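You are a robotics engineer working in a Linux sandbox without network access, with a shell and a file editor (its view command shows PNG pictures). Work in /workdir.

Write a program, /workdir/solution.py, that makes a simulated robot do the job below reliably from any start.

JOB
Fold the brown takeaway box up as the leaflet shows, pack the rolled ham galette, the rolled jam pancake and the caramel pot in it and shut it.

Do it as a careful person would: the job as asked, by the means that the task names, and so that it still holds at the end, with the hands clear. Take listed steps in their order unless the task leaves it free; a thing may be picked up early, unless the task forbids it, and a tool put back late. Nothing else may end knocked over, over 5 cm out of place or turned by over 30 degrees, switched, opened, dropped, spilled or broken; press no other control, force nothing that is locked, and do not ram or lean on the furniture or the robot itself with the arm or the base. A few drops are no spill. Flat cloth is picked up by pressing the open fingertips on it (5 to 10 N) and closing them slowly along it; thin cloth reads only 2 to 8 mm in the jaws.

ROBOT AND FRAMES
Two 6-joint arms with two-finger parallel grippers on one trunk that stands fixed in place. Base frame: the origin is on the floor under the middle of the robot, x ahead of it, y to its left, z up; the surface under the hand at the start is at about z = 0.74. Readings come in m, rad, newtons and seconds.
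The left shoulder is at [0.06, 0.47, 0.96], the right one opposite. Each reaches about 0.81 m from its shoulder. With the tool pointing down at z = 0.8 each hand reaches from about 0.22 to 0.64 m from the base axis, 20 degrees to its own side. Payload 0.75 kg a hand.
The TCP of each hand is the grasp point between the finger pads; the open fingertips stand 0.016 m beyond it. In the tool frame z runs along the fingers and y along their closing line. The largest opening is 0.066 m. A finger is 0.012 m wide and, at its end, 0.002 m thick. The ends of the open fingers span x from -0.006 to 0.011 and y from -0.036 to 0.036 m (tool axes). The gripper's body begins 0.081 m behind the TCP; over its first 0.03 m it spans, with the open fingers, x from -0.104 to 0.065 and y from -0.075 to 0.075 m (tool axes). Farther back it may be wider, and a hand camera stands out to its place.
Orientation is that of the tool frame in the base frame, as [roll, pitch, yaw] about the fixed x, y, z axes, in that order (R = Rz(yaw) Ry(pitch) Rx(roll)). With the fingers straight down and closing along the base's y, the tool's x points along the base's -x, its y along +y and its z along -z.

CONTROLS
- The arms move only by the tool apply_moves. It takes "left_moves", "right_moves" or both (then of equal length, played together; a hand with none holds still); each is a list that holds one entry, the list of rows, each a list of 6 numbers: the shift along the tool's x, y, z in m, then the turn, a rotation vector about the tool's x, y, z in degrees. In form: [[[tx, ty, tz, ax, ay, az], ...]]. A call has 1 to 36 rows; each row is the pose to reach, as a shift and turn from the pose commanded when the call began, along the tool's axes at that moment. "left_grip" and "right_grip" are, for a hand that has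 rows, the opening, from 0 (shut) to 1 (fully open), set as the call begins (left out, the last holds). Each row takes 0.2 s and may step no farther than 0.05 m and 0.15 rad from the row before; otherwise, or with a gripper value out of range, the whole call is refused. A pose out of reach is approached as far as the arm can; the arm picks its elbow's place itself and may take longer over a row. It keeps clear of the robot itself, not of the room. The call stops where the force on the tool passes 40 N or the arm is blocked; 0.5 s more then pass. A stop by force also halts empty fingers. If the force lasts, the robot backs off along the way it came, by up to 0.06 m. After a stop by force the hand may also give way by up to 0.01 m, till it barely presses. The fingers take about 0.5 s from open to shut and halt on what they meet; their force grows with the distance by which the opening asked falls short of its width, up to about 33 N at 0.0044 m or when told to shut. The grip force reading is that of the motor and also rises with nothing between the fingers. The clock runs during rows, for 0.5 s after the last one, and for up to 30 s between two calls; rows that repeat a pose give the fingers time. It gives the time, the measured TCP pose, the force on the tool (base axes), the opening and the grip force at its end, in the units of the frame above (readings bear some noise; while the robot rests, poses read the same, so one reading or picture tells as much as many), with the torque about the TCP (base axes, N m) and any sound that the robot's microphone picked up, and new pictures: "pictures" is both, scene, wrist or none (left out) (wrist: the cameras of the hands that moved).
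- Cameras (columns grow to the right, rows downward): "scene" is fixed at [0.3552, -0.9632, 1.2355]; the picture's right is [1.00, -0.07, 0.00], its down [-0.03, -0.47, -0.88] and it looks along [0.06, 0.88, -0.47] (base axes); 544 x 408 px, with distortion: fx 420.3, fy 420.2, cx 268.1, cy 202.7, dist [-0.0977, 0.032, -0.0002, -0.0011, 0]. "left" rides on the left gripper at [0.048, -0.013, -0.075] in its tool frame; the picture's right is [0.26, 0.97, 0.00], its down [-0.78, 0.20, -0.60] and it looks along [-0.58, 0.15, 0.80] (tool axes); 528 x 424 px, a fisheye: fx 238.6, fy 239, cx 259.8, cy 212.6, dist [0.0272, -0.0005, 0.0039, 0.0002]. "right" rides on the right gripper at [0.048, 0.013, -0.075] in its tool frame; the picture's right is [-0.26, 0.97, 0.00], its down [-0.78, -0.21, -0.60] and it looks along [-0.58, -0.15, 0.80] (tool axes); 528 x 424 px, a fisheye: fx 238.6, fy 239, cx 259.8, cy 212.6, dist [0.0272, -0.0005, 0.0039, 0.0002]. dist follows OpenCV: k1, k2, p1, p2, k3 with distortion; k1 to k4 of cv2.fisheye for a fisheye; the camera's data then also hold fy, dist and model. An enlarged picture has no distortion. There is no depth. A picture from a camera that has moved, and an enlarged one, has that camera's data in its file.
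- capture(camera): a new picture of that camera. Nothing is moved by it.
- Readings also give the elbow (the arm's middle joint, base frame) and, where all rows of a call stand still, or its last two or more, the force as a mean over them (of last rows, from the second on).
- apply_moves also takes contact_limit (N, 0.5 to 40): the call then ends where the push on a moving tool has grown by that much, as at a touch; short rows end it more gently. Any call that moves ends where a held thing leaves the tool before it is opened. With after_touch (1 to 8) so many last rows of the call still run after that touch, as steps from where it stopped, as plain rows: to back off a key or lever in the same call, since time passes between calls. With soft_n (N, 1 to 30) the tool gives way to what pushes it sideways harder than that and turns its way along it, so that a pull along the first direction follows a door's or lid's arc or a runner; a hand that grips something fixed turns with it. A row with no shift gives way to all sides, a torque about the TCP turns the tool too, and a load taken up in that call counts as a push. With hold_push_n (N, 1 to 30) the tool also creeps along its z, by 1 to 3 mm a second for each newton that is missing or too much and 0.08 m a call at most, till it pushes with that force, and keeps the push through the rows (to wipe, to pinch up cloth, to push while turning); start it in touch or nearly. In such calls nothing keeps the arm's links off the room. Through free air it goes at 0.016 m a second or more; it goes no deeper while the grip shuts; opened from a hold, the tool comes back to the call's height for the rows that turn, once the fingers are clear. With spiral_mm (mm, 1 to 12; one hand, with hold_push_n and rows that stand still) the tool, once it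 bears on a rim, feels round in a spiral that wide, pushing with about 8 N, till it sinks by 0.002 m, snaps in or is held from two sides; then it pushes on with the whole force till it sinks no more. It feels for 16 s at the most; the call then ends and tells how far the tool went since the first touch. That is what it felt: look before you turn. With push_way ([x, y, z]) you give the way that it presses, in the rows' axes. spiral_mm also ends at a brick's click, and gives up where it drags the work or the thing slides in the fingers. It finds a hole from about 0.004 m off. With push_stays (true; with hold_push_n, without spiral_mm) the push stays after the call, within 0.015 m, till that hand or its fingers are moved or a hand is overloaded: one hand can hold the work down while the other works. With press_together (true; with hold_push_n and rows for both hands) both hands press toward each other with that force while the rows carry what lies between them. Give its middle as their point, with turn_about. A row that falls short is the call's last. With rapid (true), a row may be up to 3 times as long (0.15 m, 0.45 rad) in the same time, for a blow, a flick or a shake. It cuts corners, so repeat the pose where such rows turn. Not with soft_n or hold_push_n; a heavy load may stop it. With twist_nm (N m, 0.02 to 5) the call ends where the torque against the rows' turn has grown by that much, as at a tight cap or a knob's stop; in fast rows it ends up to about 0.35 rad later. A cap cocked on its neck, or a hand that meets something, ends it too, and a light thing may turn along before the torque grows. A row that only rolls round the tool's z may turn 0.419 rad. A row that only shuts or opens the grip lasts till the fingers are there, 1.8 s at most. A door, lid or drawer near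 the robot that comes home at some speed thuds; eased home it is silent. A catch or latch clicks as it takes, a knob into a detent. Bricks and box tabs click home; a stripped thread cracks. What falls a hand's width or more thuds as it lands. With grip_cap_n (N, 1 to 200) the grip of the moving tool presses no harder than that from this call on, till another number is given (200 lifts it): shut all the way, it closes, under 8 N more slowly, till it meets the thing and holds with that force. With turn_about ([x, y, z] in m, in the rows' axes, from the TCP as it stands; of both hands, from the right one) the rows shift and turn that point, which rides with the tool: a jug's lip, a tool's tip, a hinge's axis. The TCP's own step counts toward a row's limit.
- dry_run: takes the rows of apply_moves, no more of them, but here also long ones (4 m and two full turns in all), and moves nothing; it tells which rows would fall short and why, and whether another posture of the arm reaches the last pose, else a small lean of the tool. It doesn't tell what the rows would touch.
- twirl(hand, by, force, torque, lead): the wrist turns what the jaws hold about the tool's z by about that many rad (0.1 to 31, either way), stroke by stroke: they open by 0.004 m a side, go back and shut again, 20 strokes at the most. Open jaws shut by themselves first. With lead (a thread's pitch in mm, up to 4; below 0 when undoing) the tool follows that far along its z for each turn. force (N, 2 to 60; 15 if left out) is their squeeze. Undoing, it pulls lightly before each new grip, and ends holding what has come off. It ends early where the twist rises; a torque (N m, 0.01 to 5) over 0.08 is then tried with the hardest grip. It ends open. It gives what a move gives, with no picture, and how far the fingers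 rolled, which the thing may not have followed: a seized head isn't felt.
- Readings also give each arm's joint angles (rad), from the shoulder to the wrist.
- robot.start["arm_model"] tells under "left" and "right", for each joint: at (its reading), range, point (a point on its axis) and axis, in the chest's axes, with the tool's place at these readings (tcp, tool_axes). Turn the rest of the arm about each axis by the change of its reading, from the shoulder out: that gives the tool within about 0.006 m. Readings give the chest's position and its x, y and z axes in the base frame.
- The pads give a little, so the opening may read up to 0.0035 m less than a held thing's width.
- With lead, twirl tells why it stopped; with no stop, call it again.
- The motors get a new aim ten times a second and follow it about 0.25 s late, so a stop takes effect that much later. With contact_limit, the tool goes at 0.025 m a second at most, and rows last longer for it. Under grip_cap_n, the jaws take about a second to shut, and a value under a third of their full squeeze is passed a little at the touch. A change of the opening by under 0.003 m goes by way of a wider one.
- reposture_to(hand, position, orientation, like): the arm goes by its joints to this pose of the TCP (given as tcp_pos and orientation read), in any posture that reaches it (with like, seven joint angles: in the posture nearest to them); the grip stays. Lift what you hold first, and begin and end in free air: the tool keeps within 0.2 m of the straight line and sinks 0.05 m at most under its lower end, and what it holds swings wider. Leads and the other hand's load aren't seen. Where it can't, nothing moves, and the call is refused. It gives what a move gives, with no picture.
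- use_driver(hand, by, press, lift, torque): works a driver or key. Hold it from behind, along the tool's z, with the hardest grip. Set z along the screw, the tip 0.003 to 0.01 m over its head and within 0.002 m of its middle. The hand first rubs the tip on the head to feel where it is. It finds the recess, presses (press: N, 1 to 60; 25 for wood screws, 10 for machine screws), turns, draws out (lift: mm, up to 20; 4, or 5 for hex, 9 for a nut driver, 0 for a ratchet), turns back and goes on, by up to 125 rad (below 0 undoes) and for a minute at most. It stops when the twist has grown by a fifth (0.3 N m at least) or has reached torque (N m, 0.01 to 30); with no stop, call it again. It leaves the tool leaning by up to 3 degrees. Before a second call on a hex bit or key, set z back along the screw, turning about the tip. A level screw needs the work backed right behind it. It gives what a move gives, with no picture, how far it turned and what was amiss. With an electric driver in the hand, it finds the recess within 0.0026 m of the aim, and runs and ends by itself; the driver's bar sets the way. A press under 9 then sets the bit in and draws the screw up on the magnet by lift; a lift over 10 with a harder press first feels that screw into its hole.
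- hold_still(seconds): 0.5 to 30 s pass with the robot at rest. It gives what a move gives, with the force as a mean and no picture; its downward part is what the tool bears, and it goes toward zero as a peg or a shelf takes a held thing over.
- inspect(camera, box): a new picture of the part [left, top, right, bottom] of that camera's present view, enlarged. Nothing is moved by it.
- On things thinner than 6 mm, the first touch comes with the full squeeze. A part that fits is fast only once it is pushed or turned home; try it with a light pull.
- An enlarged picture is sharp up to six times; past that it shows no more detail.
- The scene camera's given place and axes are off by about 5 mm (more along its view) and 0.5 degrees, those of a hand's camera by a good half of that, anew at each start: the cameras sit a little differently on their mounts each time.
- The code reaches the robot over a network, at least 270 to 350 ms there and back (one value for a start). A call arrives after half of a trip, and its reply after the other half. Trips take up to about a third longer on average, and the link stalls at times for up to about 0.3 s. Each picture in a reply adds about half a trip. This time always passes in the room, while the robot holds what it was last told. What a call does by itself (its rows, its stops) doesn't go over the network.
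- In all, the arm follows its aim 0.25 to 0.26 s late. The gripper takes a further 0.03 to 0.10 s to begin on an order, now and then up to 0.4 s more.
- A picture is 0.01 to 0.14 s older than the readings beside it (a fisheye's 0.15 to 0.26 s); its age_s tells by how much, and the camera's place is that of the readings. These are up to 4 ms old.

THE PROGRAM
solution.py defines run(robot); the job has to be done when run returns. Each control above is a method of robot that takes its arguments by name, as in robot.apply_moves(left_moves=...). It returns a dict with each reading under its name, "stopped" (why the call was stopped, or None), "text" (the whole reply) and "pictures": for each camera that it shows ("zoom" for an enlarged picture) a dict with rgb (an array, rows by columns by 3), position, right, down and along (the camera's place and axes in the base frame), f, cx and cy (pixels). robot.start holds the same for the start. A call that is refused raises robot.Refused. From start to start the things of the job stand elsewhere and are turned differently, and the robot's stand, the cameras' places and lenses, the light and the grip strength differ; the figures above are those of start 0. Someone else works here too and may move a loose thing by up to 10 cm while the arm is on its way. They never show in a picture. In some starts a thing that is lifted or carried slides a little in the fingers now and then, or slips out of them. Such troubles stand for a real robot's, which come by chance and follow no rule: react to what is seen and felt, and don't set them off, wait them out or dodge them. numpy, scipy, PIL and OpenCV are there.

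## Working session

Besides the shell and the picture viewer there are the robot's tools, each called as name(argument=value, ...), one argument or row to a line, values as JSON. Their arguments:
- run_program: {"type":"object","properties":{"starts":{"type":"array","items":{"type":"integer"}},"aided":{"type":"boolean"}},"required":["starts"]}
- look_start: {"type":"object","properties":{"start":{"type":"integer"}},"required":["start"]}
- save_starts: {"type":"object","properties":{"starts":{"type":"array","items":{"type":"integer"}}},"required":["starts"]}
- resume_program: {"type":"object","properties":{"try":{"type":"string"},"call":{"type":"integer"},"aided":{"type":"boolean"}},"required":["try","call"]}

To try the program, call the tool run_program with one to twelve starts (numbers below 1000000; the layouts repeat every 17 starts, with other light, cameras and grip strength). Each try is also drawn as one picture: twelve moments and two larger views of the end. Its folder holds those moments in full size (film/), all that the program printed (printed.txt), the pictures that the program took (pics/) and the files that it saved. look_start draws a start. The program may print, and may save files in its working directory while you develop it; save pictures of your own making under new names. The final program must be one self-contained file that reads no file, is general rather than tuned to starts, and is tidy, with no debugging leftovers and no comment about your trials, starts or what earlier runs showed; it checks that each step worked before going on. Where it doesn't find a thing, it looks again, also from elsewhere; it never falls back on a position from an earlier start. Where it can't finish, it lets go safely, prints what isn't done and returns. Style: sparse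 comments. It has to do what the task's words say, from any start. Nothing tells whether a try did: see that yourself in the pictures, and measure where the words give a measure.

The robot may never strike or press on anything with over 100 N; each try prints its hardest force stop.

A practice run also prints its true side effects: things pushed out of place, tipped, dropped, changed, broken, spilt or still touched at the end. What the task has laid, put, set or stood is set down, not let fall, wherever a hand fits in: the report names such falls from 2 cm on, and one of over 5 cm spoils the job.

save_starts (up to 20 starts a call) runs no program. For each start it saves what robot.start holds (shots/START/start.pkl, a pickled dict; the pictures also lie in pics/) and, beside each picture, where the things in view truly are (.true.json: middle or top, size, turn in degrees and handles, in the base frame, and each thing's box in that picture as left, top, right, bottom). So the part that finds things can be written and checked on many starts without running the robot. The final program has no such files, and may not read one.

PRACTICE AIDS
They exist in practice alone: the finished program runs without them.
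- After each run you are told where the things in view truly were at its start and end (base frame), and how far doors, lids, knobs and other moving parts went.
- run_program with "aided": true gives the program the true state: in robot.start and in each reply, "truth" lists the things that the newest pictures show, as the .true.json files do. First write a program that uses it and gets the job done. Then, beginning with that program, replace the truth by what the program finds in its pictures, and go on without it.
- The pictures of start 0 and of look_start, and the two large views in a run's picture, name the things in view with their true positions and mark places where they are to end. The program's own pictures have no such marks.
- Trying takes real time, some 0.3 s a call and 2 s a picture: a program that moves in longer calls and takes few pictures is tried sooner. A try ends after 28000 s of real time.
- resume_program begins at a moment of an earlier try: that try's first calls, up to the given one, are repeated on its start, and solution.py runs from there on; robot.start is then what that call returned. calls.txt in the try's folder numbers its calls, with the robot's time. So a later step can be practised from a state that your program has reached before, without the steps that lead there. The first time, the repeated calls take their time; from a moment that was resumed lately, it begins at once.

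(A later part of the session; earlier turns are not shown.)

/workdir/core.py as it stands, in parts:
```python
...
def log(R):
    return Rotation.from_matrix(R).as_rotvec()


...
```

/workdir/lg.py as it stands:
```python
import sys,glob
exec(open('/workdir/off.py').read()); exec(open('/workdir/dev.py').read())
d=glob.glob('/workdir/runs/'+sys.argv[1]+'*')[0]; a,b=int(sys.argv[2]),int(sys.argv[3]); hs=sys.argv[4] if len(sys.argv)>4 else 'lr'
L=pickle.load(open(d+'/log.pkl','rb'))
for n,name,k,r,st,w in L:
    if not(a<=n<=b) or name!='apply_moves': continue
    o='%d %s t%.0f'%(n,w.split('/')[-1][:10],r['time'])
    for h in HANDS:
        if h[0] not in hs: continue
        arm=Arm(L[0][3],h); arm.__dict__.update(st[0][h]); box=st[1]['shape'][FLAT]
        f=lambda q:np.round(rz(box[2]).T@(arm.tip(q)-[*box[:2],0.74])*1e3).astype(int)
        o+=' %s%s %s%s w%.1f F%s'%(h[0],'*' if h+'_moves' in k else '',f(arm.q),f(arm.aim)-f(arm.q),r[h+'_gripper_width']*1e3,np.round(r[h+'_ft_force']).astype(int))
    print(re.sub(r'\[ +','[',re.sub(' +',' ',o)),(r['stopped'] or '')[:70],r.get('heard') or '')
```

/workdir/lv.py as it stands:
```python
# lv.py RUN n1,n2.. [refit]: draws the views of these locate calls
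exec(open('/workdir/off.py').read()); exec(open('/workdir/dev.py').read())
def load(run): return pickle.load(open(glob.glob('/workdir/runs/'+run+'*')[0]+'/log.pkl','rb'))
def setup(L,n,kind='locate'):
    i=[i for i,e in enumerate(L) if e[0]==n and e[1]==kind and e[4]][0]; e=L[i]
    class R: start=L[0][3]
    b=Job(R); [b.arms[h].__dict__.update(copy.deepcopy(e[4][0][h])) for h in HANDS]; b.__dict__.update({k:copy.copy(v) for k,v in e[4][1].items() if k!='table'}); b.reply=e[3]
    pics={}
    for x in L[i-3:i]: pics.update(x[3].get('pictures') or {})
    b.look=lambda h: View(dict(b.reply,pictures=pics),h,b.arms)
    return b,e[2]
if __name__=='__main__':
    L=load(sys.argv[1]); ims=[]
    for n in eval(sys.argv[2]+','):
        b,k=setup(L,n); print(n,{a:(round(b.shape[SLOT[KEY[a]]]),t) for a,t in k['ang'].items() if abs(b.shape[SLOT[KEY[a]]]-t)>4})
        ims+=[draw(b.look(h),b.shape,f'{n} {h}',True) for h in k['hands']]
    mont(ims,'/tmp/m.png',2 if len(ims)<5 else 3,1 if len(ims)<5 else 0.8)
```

```bash
cd /workdir && for n in 105 114; do echo "== $n"; sed -n '/ dropped$/,$p' runs/096_start$n/out.txt | grep -v '!!' | cut -c1-150 | head -26; done; echo == 115; grep -B5 -A3 -i 'force' runs/096_start115/out.txt | cut -c1-150 | head -20
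```

```text
== 105
=393 dropped
D carry stop test drop
F399 galette true [456  50 752 175   0] uv [ 79. 108.] err 2 -2 1 False
D carry galette [459.  47. 177.] -> [420. -33.  91.] lean 24 off 12 cpu 36
F402 galette true [456  50 752 175   0] uv [ 78. 108.] err 3 -1 1 True
S404 gal lift 0 seen [-2 -2  3] true [ 4 -2] z 12 tilt 0
S408 gal lift 14 seen None true [ 5 -9] z 11 tilt 0
L411 B45 T88 I91 @349 4 -88 e 35 18 88.3 LOST {'B': (27, 45)}
D carry stop the box is not seen
F417 galette true [470 -42 752  95   0] uv [ 35. 142.] err 0 -4 -2 False
D carry galette [471. -46.  93.] -> [420. -33.  91.] lean 40 off -4 cpu 37
F420 galette true [470 -42 752  95   0] uv [ 35. 142.] err -2 -1 0 True
S422 gal lift 0 seen [-1 -1  0] true [ 1 -2] z 12 tilt 0
S426 gal lift 14 seen [2 6 0] true [3 2] z 8 tilt 1
L429 B54 I94 @319 -5 -91 e -9 25 89.7 149 0.52 {'B': (42, 54), 'Wp': (102, 93)}
S430 gal lift 70 seen [ 3  5 -1] true [3 2] z 8 tilt 10
   >> 431 carry held
D carry stop stopped in row 12 (left hand): the held thing left the tool; the commanded pose is now the measured one
FF439-456 [ 13 -36   1] [0 0 1] [-3 -1  0] .
F458 galette true [461 -46 764  95  90] uv [-4. 61.] err 12 -35 0 False
L461 B33 T85 @400 -55 -85 e -63 -51 84.4 LOST {'B': (42, 33), 'L': (17, 1), 'Wp': (102, 93)}
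D stage stop the box is not seen
L470  @400 -55 -85 e -10 -50 89.9 144 0.52 {'B': (50, 33), 'L': (19, 1)}
L473  @400 -55 -85 e -10 -50 89.9 LOST {'B': (50, 33), 'L': (19, 1)}
D stage stop the box is not seen
L482  @400 -55 -85 e -10 -51 90.0 99 0.55 {'B': (52, 33), 'L': (23, 1)}
== 114
=346 dropped
D carry stop test drop
FF352-355 [  7 -32  18] [0 1 2] [-2  0  0] .
F356 galette true [426 -12 781  87  25] uv [55. 17.] err 7 -31 18 False
=356 D nudge galette
L362 B32 @371 -29 1 e -1 1 0.4  
F363 galette true [425 -12 781  87  25] uv [53. 17.] err 8 3 18 False
=363 D nudge galette
EXC 364 ValueError('cannot convert float NaN to integer') ['seq:if on: b.attempt(f); b.point(name)', 'attempt:return stage()', 'fill:elif not any(map(
== 115
L84 Sp70 @352 -128 -1 e 0 0 0.1  
=84 far side
L93 Sp90 @423 -124 -7 e -0 1 -0.1  
L96  @423 -124 -7 e -0 2 -0.2  
L103 Sp70 @424 -126 -7 e 1 -0 0.1 124 0.89 
   >> 109 close_on_ear stopped in row 2 (right hand): the force on the tool passed its limit at 40 N (the readings are from
L125 Sn23 @423 -123 -8 e 1 0 -0.2  
L138 Sn69 @420 -120 -8 e 1 0 -0.1  
=138 near side
```

```bash
cd /workdir && sed -n '/def close_on_ear/,/def start_side/p' steps.py; diff bak/c10/steps.py steps.py | head -60; cat > t12.py <<'E'
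exec(open('lv.py').read().split("if __name__")[0])
for run in sorted(glob.glob('runs/09[26]_*/log.pkl')):
    r=run.split('/')[1]; L=load(r)
    print(r[4:],' '.join('%d:%.0f/%.0f'%(x[0],np.linalg.norm(x[3]['right_ft_force']),x[3]['right_gripper_width']*1e3) for x in L[1:] if x[1]=='apply_moves' and 'near_ear' in x[5] and np.linalg.norm(x[3]['right_ft_force'])>12))
E
python3 t12.py; python3 lg.py 096_start115 104 110 r
```

```text
    def close_on_ear(self, s, pose):
        for _ in range(3):
            with suppress(Stopped):
                self.move({"right": pose}, grip={"right": 0.042}, wait=2)
                break
        self.box += rz(self.box[2]) @ U * (self.local(self.arms["right"].tip())[0] - s * 121.5) / 1000
        self.mark("pinch", "right")
        if self.width("right") < 0.0438:
            raise Stopped("the ear was missed")

    def pinch_far_ear(self):
        """The outer finger shoves the back ear's edge, which puts the inner one over the slit beside the ear."""
        h, width = "right", 0.0482
        outer = finger(tool(180), U, width)
        pose = lambda u, z, lean, force=0: self.at((144.5 + u, -104, z), tool(180, lean), outer, -force * UP)
        self.hover(h, lambda: pose(0, 70, 2), width)
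        self.move({h: [pose(5, z, 5) for z in (25, 15, 10, 7)]}, free=True)
        path = [pose(5, 0.5, 5, 1), pose(-6, 0.5, 6.5, 1), pose(-7, -0.5, 1, 3), pose(-7, -1.5, 0, 4)]
        self.move({h: path}, step=0.002, turn=0.02)
        self.close_on_ear(1, path[-1])

    def pinch_near_ear(self):
        """The inner finger slides over the blank, which the left hand holds, till it drops into the slit."""
        h, width = "right", 0.056
        inner = finger(tool(180), U, width)
        pose = lambda u, z, lean, force=0: self.at((-u, -104, z), tool(180, lean), inner, -force * UP)
        self.hover(h, lambda: pose(91, 70, 0), width)
        self.move({h: [pose(91, z, 2) for z in (25, 15, 10, 7)]}, free=True)
        self.move({h: [pose(90, 5, 2), pose(90, 2.5, 2, 5)]}, step=0.002)
        depth = min(self.local(self.arms[h].tip())[2] - 2.5, 1.5)
        for aim in (102, 105, 108, 111):
            self.move({h: pose(aim, depth, 2, 5)}, step=0.001)
            reached = -self.local(self.arms[h].tip())[0] - 500 * self.width(h)
            if reached > 97:
                break
        self.move({h: pose(reached + 1, -0.5, 0, 4)}, step=0.002, turn=0.02)
        self.close_on_ear(-1, pose(reached - 4, -1, 0, 4))

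    def drag(self, hand, goal, lift=0.004):
        p, R = self.arms[hand].pose()
        here = np.array([*self.box[:2], 0])
        path = []
        for t in np.linspace(0, 1, 6):
            x, y, turn = (np.array(goal) - self.box) * t
            path.append((here + [x, y, lift] + rz(turn) @ (p - here), rz(turn) @ R))
        try:
            self.move({hand: path + [(path[-1][0] - lift * UP, path[-1][1])]}, step=0.012, turn=0.06, carrying=True)
        finally:
            end, Q = self.arms[hand].pose()
            turn = log(Q @ R.T)[2]
            self.box = *(end + rz(turn) @ (here - p))[:2], self.box[2] + turn

    def start_side(self, s):
47a48
>         depth = min(self.local(self.arms[h].tip())[2] - 2.5, 1.5)
49c50
<             self.move({h: pose(aim, 1.5, 2, 5)}, step=0.001)
---
>             self.move({h: pose(aim, depth, 2, 5)}, step=0.001)
225c226
<         top = lambda z, force=0: self.at((45, 78.5, z), tool(90), push=-force * UP)
---
>         top = lambda z, force=0: self.at((45, 78.5, z), tool(90, 0, 8), push=-force * UP)
383,387c384,393
<     def press_lid(self):
<         pose = lambda z, force=0: self.at((0, 60, z), tool(90), push=-force * UP)
<         self.swing({"left": pose(100)}, grip={"left": 0}, wait=2)
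<         self.move({"left": [pose(60), pose(54, 8)]}, step=0.01, wait=1)
<         self.rise("left", 100)
---
>     def press_top(self, v, force):
>         pose = lambda z, force=0: self.at((0, v, z), tool(90), push=-force * UP)
>         try:
>             self.swing({"left": pose(85)}, grip={"left": 0}, wait=2)
>             self.move({"left": [pose(60), pose(54, force)]}, step=0.005, wait=1)
>             self.mark("pressed", "left")
>             self.rise("left", 85)
>         except Stopped as why:
>             print("D press stop", why)
>             self.withdraw()
start102 104:12/55 105:12/56 106:14/56 107:12/56 108:18/46
start103 105:20/47
start104 89:13/57 90:15/57 92:18/47
start106 95:13/56 97:15/57 98:15/56 99:18/46
start107 88:18/47
start109 119:17/55 121:14/57 123:14/47
start110 105:14/55 107:14/57 108:14/56 109:23/47
start111 99:14/47
start105 155:12/56 156:13/56 158:21/46
start108 84:13/56 86:14/56 88:15/47
start112 105:14/55 106:12/57 107:12/57 108:14/56 109:17/46
start113 121:18/55 123:14/57 124:17/55 125:25/46
start114 106:13/56 108:17/46
start115 105:18/55 108:15/56 112:27/46
start116 99:15/56 102:17/46
start117 105:16/55 107:17/55 108:21/46
104 pinch_near t254 r* [-120 -104 8][1 0 0] w55.8 F[1 1 3]  
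105 pinch_near t256 r* [-119 -105 4][1 1 -1] w55.1 F[-7 -6 15]  
106 pinch_near t259 r* [-124 -105 4][-6 1 -2] w56.1 F[9 5 -1]  
107 pinch_near t261 r* [-127 -106 3][-6 2 -1] w56.4 F[9 5 -4]  
108 pinch_near t262 r* [-127 -106 0][-1 2 -1] w55.8 F[1 -1 15]  
109 close_on_e t263 r* [-126 -106 0][3 2 -1] w46.6 F[1 2 3] stopped in row 2 (right hand): the force on the tool passed its limit  
```

```bash
cd /workdir && ls && cat food.py && cat job.py && cat exp.py && cat mk.sh fin.sh
```

```text
bak
bb.sh
bench.py
bshow.py
cal.pkl
calib.pkl
chk.py
core.py
cv.py
dev.py
ex.py
exp.py
fb.py
fin.sh
flat.py
food.py
hold.py
job.py
kin.py
l2.sh
last.sh
lg.py
lib0.py
lv.py
mk.sh
mo.py
mont.py
o.sh
off.py
peek.py
pics
pm.py
pm2.py
pm3.py
pm4.py
pm5.py
rect0.py
rm1.py
rm2.py
rm3.py
runs
s.sh
shots
sight.py
solution.py
start0
steps.py
stiff.py
sub.py
t.py
t10.py
t11.py
t12.py
t2.py
t3.py
t4.py
t5.py
t6.py
t7.py
t8.py
t9.py
vis.py
watch.py
z.sh


def placed(place, pose, height=0.0, tilt=0.0):
    """A tool pose given in the frame of a thing that lies at this place."""
    B = rz(place[2]) @ rx(tilt)
    return np.array([*place[:2], TABLE + height]) + B @ pose[0], B @ pose[1]


def grasp(offset, lean, jaws, sideways=0):
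    R = tool(jaws, lean, sideways)
    return np.array([offset, 0, 3.5 + 5 * np.sin(rad(lean)) + abs(sideways) / 2]) / 1000 - R @ TIP, R


def wrap(angle, period=2 * np.pi):
    return (angle + period / 2) % period - period / 2


def aligned(name, place, like):
    return np.append(place[:2], like[2] + (name != "pot") * wrap(place[2] - like[2], np.pi))


def alike(place, other, tolerance):
    return place is not None and np.linalg.norm((place - other) * [1, 1, 0.06]) < tolerance


class Packer(Folder):
    """Moves the food with the left hand."""

    def __init__(self, robot):
        super().__init__(robot)
        self.regrips = []
        self.upturned = False

    def find_food(self, names, views=()):
        """Looks from one place after the other (x, y, jaw bearing, lean) till each of these things has been seen."""
        lookouts = [(0.36, 0.24, 90, 0), (0.6, 0.24, 270, -32), (0.36, 0.04, 90, 0), (0.5, 0.32, 0, 0),
                    (0.33, 0.26, 0, 0), (0.45, 0.1, -70, -20), (0.42, 0.12, 160, 0)]
        views, newest = list(views), views
        while True:
            for some in filter(None, (newest, views)):
                mosaic = Mosaic(some, self.shape, (0.16, -0.3), (0.84, 0.56))
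                places = {name: mosaic.find(name, *self.food.get(name, [])[2:]) for name in names}
                self.food.update({name: place for name, place in places.items() if place is not None})
                names = [name for name in names if places[name] is None]
            if not names:
                return mosaic
            if not lookouts:
                raise Failed(f"the {names[0]} was not found")
            x, y, *posture = lookouts.pop(0)
            self.rise("left", 150)
            self.swing({"left": (np.array([x, y, TABLE + 0.22]), tool(*posture))}, grip={"left": OPENING}, wait=1)
            newest = [self.look("left")]
            views += newest

    def spot(self, name, place, lift=0.0):
        """Where the left camera sees the thing round this place, if it does. A roll that looks too large lies higher."""
        view = self.look("left")
        for raised in (0, 0.015, 0.03):
            mosaic = Mosaic([view], self.shape, place[:2] - 0.17, place[:2] + 0.17, lift + raised)
            seen = mosaic.find(name, place[2])
            if lift or not mosaic.oversize:
                break
        if seen is None:
            return None
        if name == "pot" and not lift:
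            self.upturned = mosaic.upturned
        return aligned(name, seen, place)

    def look_again(self, name):
        """Whether the thing still lies where and as it was thought to."""
        old, upturned, arm = self.food[name], self.upturned, self.arms["left"]
        new = self.spot(name, old)
        if new is None:
            pose = arm.pose(arm.aim)
            self.find_food([name])
            self.swing({"left": pose})
            new = aligned(name, self.food[name], old)
        self.food[name] = new
        return alike(new, old, 0.012) and upturned == self.upturned

    def obstacles(self, but):
        things = [food_points(name, place) for name, place in self.food.items() if name != but]
        return KDTree(np.vstack([*things, card_points(self.shape), box_points(self.shape)[:, 1]]))

    def fits(self, pose, width, obstacles):
        arm = self.arms["left"]
        q = arm.solve(*pose)
        if arm.room(q) < 0.04 or q[4] < 0.12:
            return False
        *centres, radii = arm.balls(q, width).T
        above_platform = np.hypot(np.maximum(centres[0] - 0.185, 0), np.maximum(centres[2] - 0.845, 0))
        return ((obstacles.query(np.transpose(centres))[0] - radii).min() > -0.002 and (above_platform > radii).all()
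                and (centres[2] - radii)[2 * len(FINGER):].min() > TABLE + 0.012)

    def stretch(self, pose):
        arm = self.arms["left"]
        return 1000 * max(np.linalg.norm(pose[0] - arm.tool * pose[1][:, 2] - arm.shoulder) - 0.55, 0)

    def grasps(self, name, obstacles, sideways=(0,)):
        """The ways to take the thing, best first: cost, turn of the thing's frame, and the tool's pose in that frame."""
        turns, offsets = (range(0, 360, 15), [0]) if name == "pot" else ((0, 180), (0, 15, 30, 42))
        stages = (0, OPENING), (0, 2 * FOODS[name][1]), (0.09, OPENING)
        for offset, lean in sorted(product(offsets, range(0, 57, 8)), key=sum):
            for turn, jaws, side in product(rad(turns), (90, 270), sideways):
                place, hold = self.food[name] + [0, 0, turn], grasp(offset - 0.1 * lean, lean, jaws, side)
                if all(self.fits(placed(place, hold, z), width, obstacles) for z, width in stages):
                    yield offset + lean + self.stretch(placed(place, hold)), turn, hold

    def plan(self, name, goals):
        """How to bring the thing to the first of the goals (place, height, tilt) that the arm can serve."""
        obstacles = self.obstacles(name)
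        grasps = list(islice(self.grasps(name, obstacles), 200))
        if not grasps and name != "pot":
            grasps = [option for option in self.grasps(name, obstacles, (-14, 14)) if option[0] < 80]
        width = 2 * FOODS[name][1] + 0.005
        for place, height, tilt in goals:
            options = []
            for (cost, turn, hold), half in product(grasps, (0, np.pi)):
                begin = self.food[name] + [0, 0, turn]
                way = wrap(place[2] + half - begin[2])
                end = np.array([*place[:2], begin[2] + way])
                options.append((cost + 5 * abs(way) + self.stretch(placed(end, hold)), turn, hold, begin, end))
            for _, turn, hold, begin, end in sorted(options, key=lambda option: option[0]):
                lean = tilt * np.cos(end[2] - place[2])
                if (self.fits(placed(end, hold, height, lean), width, obstacles)
                        and all(self.fits(placed(p, hold, 0.08), width, obstacles) for p in np.linspace(begin, end, 40))):
                    return turn, hold, end, height, lean

    def follow_box(self, *places):
        """Measures the box anew; its contents and the given places move along with it."""
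        before, inside = self.box, list(filter(self.packed, FOODS))
        self.locate()
        moved = lambda place: rz(self.box[2] - before[2]) @ (place - before) + self.box
        self.food.update({name: moved(self.food[name]) for name in inside})
        return list(map(moved, places))

    def slide(self, name, place, lift):
        """By how much the carried thing has slid along the pads, beyond what does no harm."""
        seen = self.spot(name, place, lift)
        if alike(seen, place, 0.022):
            along = rz(place[2]) @ U
            distance = (seen - place) @ along
            return along * (distance - np.clip(distance, -0.006, 0.006))
        if seen is not None or name != "pot" and self.regrips.count(name) < 2:
            self.regrips.append(name)
            raise Stopped(f"the {name} is not held well")
        return 0

    def reach_for(self, name, turn, hold):
        """Brings the open fingers down to just above the thing; tells whether it is still there."""
        pose = lambda z: placed(self.food[name] + [0, 0, turn], hold, z)
        self.rise("left", 100)
        for _ in range(2):
            self.swing({"left": pose(0.09)}, grip={"left": OPENING}, wait=1)
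            if not self.look_again(name):
                return False
            self.move({"left": pose(0.028)}, free=True, wait=1)
            if alike(self.spot(name, self.food[name]), self.food[name], 0.018):
                break
        return True

    def carry(self, name, turn, hold, end, height, tilt):
        h, size = "left", 2 * FOODS[name][1]
        holding = lambda: self.width(h) > size - 0.022
        if not self.reach_for(name, turn, hold):
            return
        begin = self.food[name] + [0, 0, turn]
        way, things = np.linspace(begin, end, 10), self.obstacles(name).data
        passed = KDTree(np.vstack([food_points(name, p) for p in way])[:, :2]).query(things[:, :2])[0] < 0.02
        lift = things[passed, 2].max(initial=TABLE) - TABLE + 0.016
        self.move({h: [placed(begin, hold, z) for z in (0.004, 0)]}, step=0.008)
        self.move({h: placed(begin, hold)}, grip={h: 0}, grip_cap_n=12, wait=4)
        self.mark("gripped", h)
        clear = 0.014
        try:
            if not holding():
                raise Stopped(f"the {name} was missed")
            self.move({h: placed(begin, hold, clear)}, carrying=True, wait=2)
            self.slide(name, begin, clear)
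            clear = lift + 0.005
            path = [placed(p, hold, lift, t) for p, t in zip(way, np.linspace(0, tilt, 10))]
            self.move({h: path}, carrying=True, free=True)
            if height:
                end, = self.follow_box(end)
            grip = end - self.slide(name, way[-1], lift)
            self.mark("over", h)
            self.move({h: [placed(grip, hold, z, tilt) for z in (lift, height + 0.008, height + 0.002, height)]},
                      carrying=True, step=0.01)
        except Stopped as why:
            print("D carry stop", why)
            end = np.append(self.arms[h].tip()[:2], end[2])
            if holding():
                end = begin
                self.rise(h, 1000 * clear + 4)
                self.move({h: [placed(begin, hold, z) for z in (clear, 0.008, 0)]}, step=0.012)
        self.mark("down", h)
        self.food[name] = end
        self.move({h: self.arms[h].pose(self.arms[h].aim)}, grip={h: size + 0.007}, grip_cap_n=200, wait=2)
        self.rise(h, 95)
        self.rise(h, 115, grip={h: OPENING}, wait=1)
        self.look_again(name)

    def rake(self, name):
        """Hooks the shut fingers behind the nearer end of a thing that is out of reach and draws it in."""
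        h, place, obstacles = "left", self.food[name], self.obstacles(name)
        half, wide, height = FOODS[name]
        home = unit((self.arms[h].shoulder - [*place[:2], 0]) * [1, 1, 0]) @ rz(place[2])
        pull = home if name == "pot" else V * np.sign(home[1])
        hook = U * np.sign(home[0]) * (half - wide) - pull * (wide + 0.016) + UP * height / 2
        stroke = 0.03 * UP, 0 * UP, 0.04 * pull, 0.04 * pull + 0.05 * home
        for lean in range(28, 57, 4):
            R = rz(np.arctan2(home[1], home[0])) @ tool(270, lean)
            path = [placed(place, (hook + d - R @ TIP, R)) for d in stroke]
            if all(self.fits(pose, 0, obstacles) for pose in path[:3]):
                self.rise(h, 100)
                self.swing({h: (path[0][0] - 0.08 * path[0][1][:, 2], path[0][1])}, grip={h: 0})
                self.move({h: path}, step=0.008)
                self.mark("raked", h)
                self.rise(h, 130, grip={h: OPENING}, wait=1)
                self.look_again(name)
                return True
        return False

    def nudge(self, name):
        """Pushes in the end of a thing that has come to rest on the box's rim; tells whether that moved it."""
        arm, points = self.arms["left"], self.local(food_points(name, self.food[name]))[:, :2]
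        end = points[np.argsort((np.abs(points) - [94, 80]).max(1))[-14:]].mean(0)
        goal = np.clip(end, -np.array([76, 60]), [76, 60])
        start = end + 40 * unit(end - goal)
        stroke = (*start, 110), (*start, 62), (*goal, 62), (*goal, 115)
        for lean in range(0, 46, 15):
            path = [self.at(p, tool(90, -lean / 2, lean)) for p in stroke]
            if min(arm.room(arm.solve(p, R)) for p, R, _ in path) > 0.1:
                break
        self.rise("left", 110)
        self.swing({"left": path[0]}, grip={"left": 0})
        self.move({"left": path}, step=0.008)
        self.rise("left", 115, grip={"left": OPENING}, wait=2)
        self.follow_box()
        return not self.look_again(name) or self.packed(name)

    def right_pot(self):
        """Stands the upturned pot on its side and tips it over from there."""
        h, obstacles, middle, hold = "left", self.obstacles("pot"), 0.009 * UP, grasp(-4, 44, 90)
        stroke = [(0, 0, 0), (0, 0, 25), (50, 0, 25), (99, 0, 25), (99, 0, 12),
                  (60, 0, 55), (20, 28, 55), (20, 28, 32), (20, -20, 32), (0, -20, 90)]
        holds = [(ry(-rad(tilt)) @ (hold[0] - middle) + middle + np.array([u, 0, z]) / 1000, ry(-rad(tilt)) @ hold[1])
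                 for tilt, u, z in stroke]
        path = lambda turn: [placed(self.food["pot"] + [0, 0, turn], pose) for pose in holds]
        turns = [turn for turn in rad(range(0, 360, 15)) if all(self.fits(pose, OPENING, obstacles) for pose in path(turn))]
        if not turns:
            return self.park("pot", KDTree(card_points(self.shape)[:, :2] + [0, 0.11]), 0.5)
        turn = min(turns, key=lambda turn: max(map(self.stretch, path(turn))))
        if self.reach_for("pot", turn, hold) and self.upturned:
            poses = path(turn)
            self.move({h: poses[0]}, step=0.008)
            self.move({h: poses[0]}, grip={h: 0}, grip_cap_n=12, wait=4)
            self.move({h: poses[1:5]}, step=0.006)
            self.move({h: poses[4]}, grip={h: OPENING}, grip_cap_n=200, wait=2)
            self.move({h: poses[5:7]})
            self.mark("side", h)
            self.move({h: poses[6]}, grip={h: 0}, wait=2)
            self.move({h: poses[7:9]}, step=0.005)
            self.mark("pushed", h)
            self.move({h: poses[9]}, grip={h: OPENING}, wait=2)
            self.look_again("pot")

    def gap(self, name, spot):
        """Distance to the other food if the thing lay at this spot."""
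        others = np.vstack([food_points(n, p) for n, p in self.food.items() if n != name])
        return KDTree(others[:, :2]).query(food_points(name, spot)[:, :2])[0].min()

    def park(self, name, taken, limit):
        """Lays the thing on bare table within easy reach, clear of the taken points and of the other food."""
        here = self.food[name]
        far = lambda spot: np.linalg.norm(spot[:2] - self.arms["left"].shoulder[:2])
        grid = product(np.arange(0.28, 0.62, 0.015), np.arange(0.09, 0.4, 0.015), rad(range(0, 180, 30)))
        spots = [np.array(spot) for spot in grid if far(spot) < limit]
        effort = lambda spot: np.linalg.norm(spot[:2] - here[:2]) + 0.02 * abs(wrap(spot[2] - here[2], np.pi))
        spots.sort(key=lambda spot: effort(spot) + 2 * max(far(spot), 0.52))

        def free(spot, room):
            points = food_points(name, spot)[:, :2]
            return (self.table.query(points)[0].max() < 0.004 and taken.query(points)[0].min() > 0.022
                    and self.gap(name, spot) > room)

        plan = self.plan(name, islice(((spot, 0, 0) for room in (0.04, 0.025) for spot in spots if free(spot, room)), 30))
        if plan:
            self.carry(name, *plan)
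        return bool(plan) or self.rake(name)

    def clear_table(self, taken):
        for _ in range(12):
            names = [n for n, place in self.food.items() if taken.query(food_points(n, place)[:, :2])[0].min() < 0.015]
            if not names:
                return
            if not any(self.park(name, taken, 0.6) for name in names):
                break
        raise Failed("the food could not be moved out of the way")

    def packed(self, name):
        u, v, _ = self.local(food_points(name, self.food[name])).T
        return np.abs(u).max() < 98 and -90 < v.min() and v.max() < 83

    def astray(self, name):
        """Whether the thing lies in the middle of the box, where the pot is still to go."""
        return not self.packed("pot") and np.abs(self.local(food_points(name, self.food[name]))[:, 0]).min() < 16

    def pack(self, name):
        """One move of the thing, if the hand gets at it: into the box, or else to a place from where that can be done."""
        on_rim = not self.packed(name) and np.abs(self.local(self.food[name])[:2]).max() < 90
        if on_rim and self.nudge(name):
            return True
        if name == "pot":
            spots = sorted(product(range(-51, 52, 17), range(-45, 46, 15), [0]), key=np.linalg.norm)
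        else:
            spots = [(u if name == "galette" else -u, -4, 1) for u in (51, 34, -51, 17, -34, 0)]
        goals = [(rz(self.box[2]) @ (u / 1000, v / 1000, np.pi / 2 * roll) + self.box, 0.003 + roll * abs(u) / 17000,
                  -roll * rad(u / 5)) for u, v, roll in spots]
        free = [goal for goal in goals if self.gap(name, goal[0]) > (0.002 if name == "pot" else 0.006)]
        plan = self.plan(name, free or goals)
        if plan:
            self.carry(name, *plan)
        return bool(plan) or self.park(name, KDTree(card_points(self.shape)[:, :2] + [0, 0.025]), 0.53)


PACKING = (0.365, -0.03, 0)


class Job(Packer):
    def set_up(self):
        self.anchor()
        mosaic = self.find_food(FOODS, self.survey())
        borne = np.vstack([food_points(*item) for item in self.food.items()])[:, :2]
        # The floor looks like the table top, so the table is trusted only as near to the robot as things lie on it.
        edge = min(borne[:, 0].min(), self.box[0] - 0.115)
        self.table = KDTree(mosaic.xy[mosaic.bare(borne) & (mosaic.xy[..., 0] > edge)])
        room = box_points(self.shape)[..., 0].max()
        self.stations = {1: [0.355, -0.125, 0], -1: [np.clip(room - 0.112, 0.41, 0.425), -0.125, rad(-7)]}

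    def make_room(self):
        self.swing({"right": (np.array([0.33, -0.33, TABLE + 0.17]), tool(180, 0, -10))})
        stops = [self.box, self.stations[1], self.stations[-1]]
        card = card_points(0 * self.shape)
        swept = [card @ rz(p[2]).T + p for a, b in zip(stops, stops[1:]) for p in np.linspace(a, b, 8)]
        lane = np.mgrid[0.268:0.32:0.01, 0:0.21:0.01, 0:1].reshape(3, -1).T
        self.clear_table(KDTree(np.vstack([*swept, lane])[:, :2]))
        self.rise("left", 130)
        self.swing({"left": (np.array([0.36, 0.07, TABLE + 0.16]), tool(0, 0, 12))})

    def repeat(self, action, done, *outcomes, tries=4):
        """Does the action and looks at the box, till it is seen to have worked."""
        for _ in range(tries):
            try:
                action()
                self.review(*outcomes)
            except Stopped as why:
                print("D stop", why)
                self.withdraw()
                self.review({}, *outcomes)
            if done():
                return
        raise Failed("the card does not stay as folded")

    def hold(self, hand, take, place):
        """Brings the box to a place by one of its walls and presses it down there."""
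        if not self.holds(hand):
            take()
        for tolerance in (0.004, 0.015, 0.015):
            if not self.near(place, tolerance):
                self.drag(hand, place)
            self.move({hand: (*self.arms[hand].pose(), -13 * UP)}, wait=1)
            self.locate()
            if self.holds(hand) and self.near(place, 0.015):
                return
        raise Stopped("the box does not follow the hand")

    def hold_side(self, s, *place):
        self.hold("right", lambda: self.take_side(s), place)

    def hold_front(self, *place):
        self.hold("left", self.take_front, place)

    def fetch_blank(self):
        """Ends with the far back ear pinched and the blank at its station."""
        arm = self.arms["right"]
        for _ in range(4):
            self.make_room()
            p, R, _ = self.at((126, -104, 0), tool(180, 5))
            if p[0] > 0.29 and arm.room(arm.solve(p, R)) > 0.1:
                break
            self.sweep_blank(np.append([0.49, -0.2] - p[:2], 0))
            self.review()
        self.pinch_far_ear()
        self.drag("right", self.stations[1])
        self.locate()
        if not self.near(self.stations[1], 0.03):
            raise Stopped("the blank does not follow the hand")

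    def side(self, s):
        station = self.stations[s]

        def start():
            if s > 0:
                self.fetch_blank()
            else:
                if self.box[0] < station[0] - 0.004 or not self.near(station, 0.025):
                    self.hold_side(1, *station)
                # The hand works close to the robot's body here, so a further attempt is made farther out.
                station[0] += 0.005
                self.press_floor()
                self.let_go("right", 0.04)
                self.pinch_near_ear()
                self.stand_by("left")
            self.start_side(s)

        def fold():
            self.press_floor()
            self.fold_side(s)

        self.repeat(start, lambda: self.angle("side", s) > 15, {("side", s): 25}, tries=6)
        self.repeat(fold, lambda: self.angle("side", s) > 55, {("side", s): 70})

    def front_ear(self, s):
        def fold():
            self.hold_side(-1, 0.365, -0.125, 0)
            self.fold_ear("left", s, 1, tool(0, 0, 38), 151 - 13 * s)

        self.repeat(fold, lambda: self.angle("ear", s, 1) > 50, {("ear", s, 1): 75 - 9 * s})

    def front_wall(self):
        def fold():
            self.hold_side(-1, 0.365, -0.125, 0)
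            self.raise_front()

        self.repeat(fold, lambda: self.angle("front") > 28, {"front": 40})

    def inner_wall(self):
        def fold():
            self.hold_side(-1, 0.38, -0.07, 0)
            self.lean_side(-1, 94)
            self.roll_front()
            self.seat_front()

        def seat():
            self.take_front(14)
            self.seat_front()

        sprung = dict(zip(TRAY, (50, 48, 48, 73, 73, 76, 78)))
        self.repeat(fold, lambda: self.clicks >= 2 or self.angle("front") > 78, dict.fromkeys(TRAY, 90), sprung)
        self.locked = TRAY
        self.press_top(79, 18)
        if self.clicks < 2:
            with suppress(Failed):
                self.repeat(seat, lambda: self.clicks >= 2, tries=2)

    def back_ear(self, s):
        def fold():
            self.hold_front(*PACKING)
            self.fold_ear("right", s, -1, tool(180, 0, -25), 172)

        self.repeat(fold, lambda: self.angle("ear", s, -1) > 60, {("ear", s, -1): 90})

    def back_wall(self):
        def fold():
            self.hold_front(*PACKING)
            self.shape[SLOT["back"]] = 32
            self.raise_back()

        self.repeat(fold, lambda: self.lid_angle() > 22, {"back": 32})

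    def wing(self, s):
        def fold():
            self.hold_front(*(PACKING if s > 0 else (0.387, -0.03, 0.1)))
            self.fold_wing(s)

        self.repeat(fold, lambda: self.angle("wing", s) > 87, {"back": 38, ("wing", s): 98})

    def tuck(self):
        def fold():
            self.hold_front(*PACKING)
            self.fold_tuck()

        self.repeat(fold, lambda: self.angle("tuck") > 35, {"back": 26, "lid": 8, "tuck": 53})

    def take_stock(self):
        if not self.near(PACKING, 0.02):
            self.hold_front(*PACKING)
        if self.holds("left"):
            self.let_go("left", 0.03)
        self.review()
        with suppress(Failed):
            self.find_food(FOODS)

    def check_contents(self):
        """Seen from right above, a thing that leans on the rim sticks out."""
        self.swing({"left": self.at((-25, -12, 150), tool(90, 0, 15))}, wait=1)
        self.follow_box()
        for name in FOODS:
            self.look_again(name)

    def fill(self):
        self.take_stock()
        for move in range(24):
            if not self.near(PACKING, 0.02):
                self.take_stock()
            if all(map(self.packed, FOODS)):
                self.check_contents()
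            names = [name for name in FOODS if not self.packed(name) or move < 10 and self.astray(name)]
            if self.upturned and set(names) <= {"pot"} and move < 14:
                self.right_pot()
            elif not names:
                return
            elif not any(map(self.pack, names)):
                break
        raise Failed("the food could not be brought into the box")

    def close(self):
        def fold():
            self.hold_front(*PACKING)
            self.shut()

        shut, sprung = ({"back": a, "lid": b, "tuck": c} for a, b, c in ((90, 90, 90), (48, 44, 55)))
        self.repeat(fold, lambda: self.angle("back") + self.angle("lid") > 160, shut, sprung)
        for _ in range(3):
            if self.lid_gap() < 4:
                return
            self.press_top(60, 8)
        raise Failed("the lid stays ajar")

    def attempt(self, stage):
        for _ in range(3):
            try:
                return stage()
            except Stopped as why:
                print("D stage stop", why)
                self.withdraw()
        stage()

    def stages(self):
        both = lambda what, step: [(what, lambda s=s: step(s)) for s in (1, -1)]
        return [("finding the box and the food", self.set_up), *both("sides", self.side), *both("front ears", self.front_ear),
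                ("front wall", self.front_wall), ("inner wall", self.inner_wall), *both("back ears", self.back_ear),
                ("back wall", self.back_wall), *both("lid wings", self.wing), ("lid flap", self.tuck),
                ("packing the food", self.fill), ("shutting the lid", self.close)]


def run(robot):
    job = Job(robot)
    stages = job.stages()
    try:
        while stages:
            job.attempt(stages[0][1])
            stages.pop(0)
        if job.clicks < 2:
            print("The inner wall's tabs were not heard to click home.")
        if job.upturned:
            print("The pot could not be turned upright.")
    except (Failed, robot.Refused) as why:
        print(f"Gave up: {why}. Not done: {', '.join(dict(stages))}.")
        with suppress(robot.Refused):
            job.withdraw()
MARK=(); DROP=not DRY
def go(b):
    seq(b); print("D lid",b.angle("back"),b.angle("lid"),b.clicks)
cd /workdir; cat core.py sight.py watch.py steps.py food.py job.py dev.py exp.py > solution.py; DRY="${1:-[12]}" python3 -c "import solution; solution.dry()" 2>&1 | grep -E '!!|   q |Error|Failed|solution.py", line |^D ' | cut -c1-200
cd /workdir; cat core.py sight.py watch.py steps.py food.py job.py | grep -v '^ *self\.mark(\|^ *print("D' | python3 -c "
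import sys,re
s=sys.stdin.read(); s=re.sub(r'except Stopped as why:(\n +(self.withdraw|end =))',r'except Stopped:\1',s); open('solution.py','w').write(s)"
python3 -c "import solution"; python3 -m pyflakes solution.py 2>/dev/null; wc -l solution.py
```

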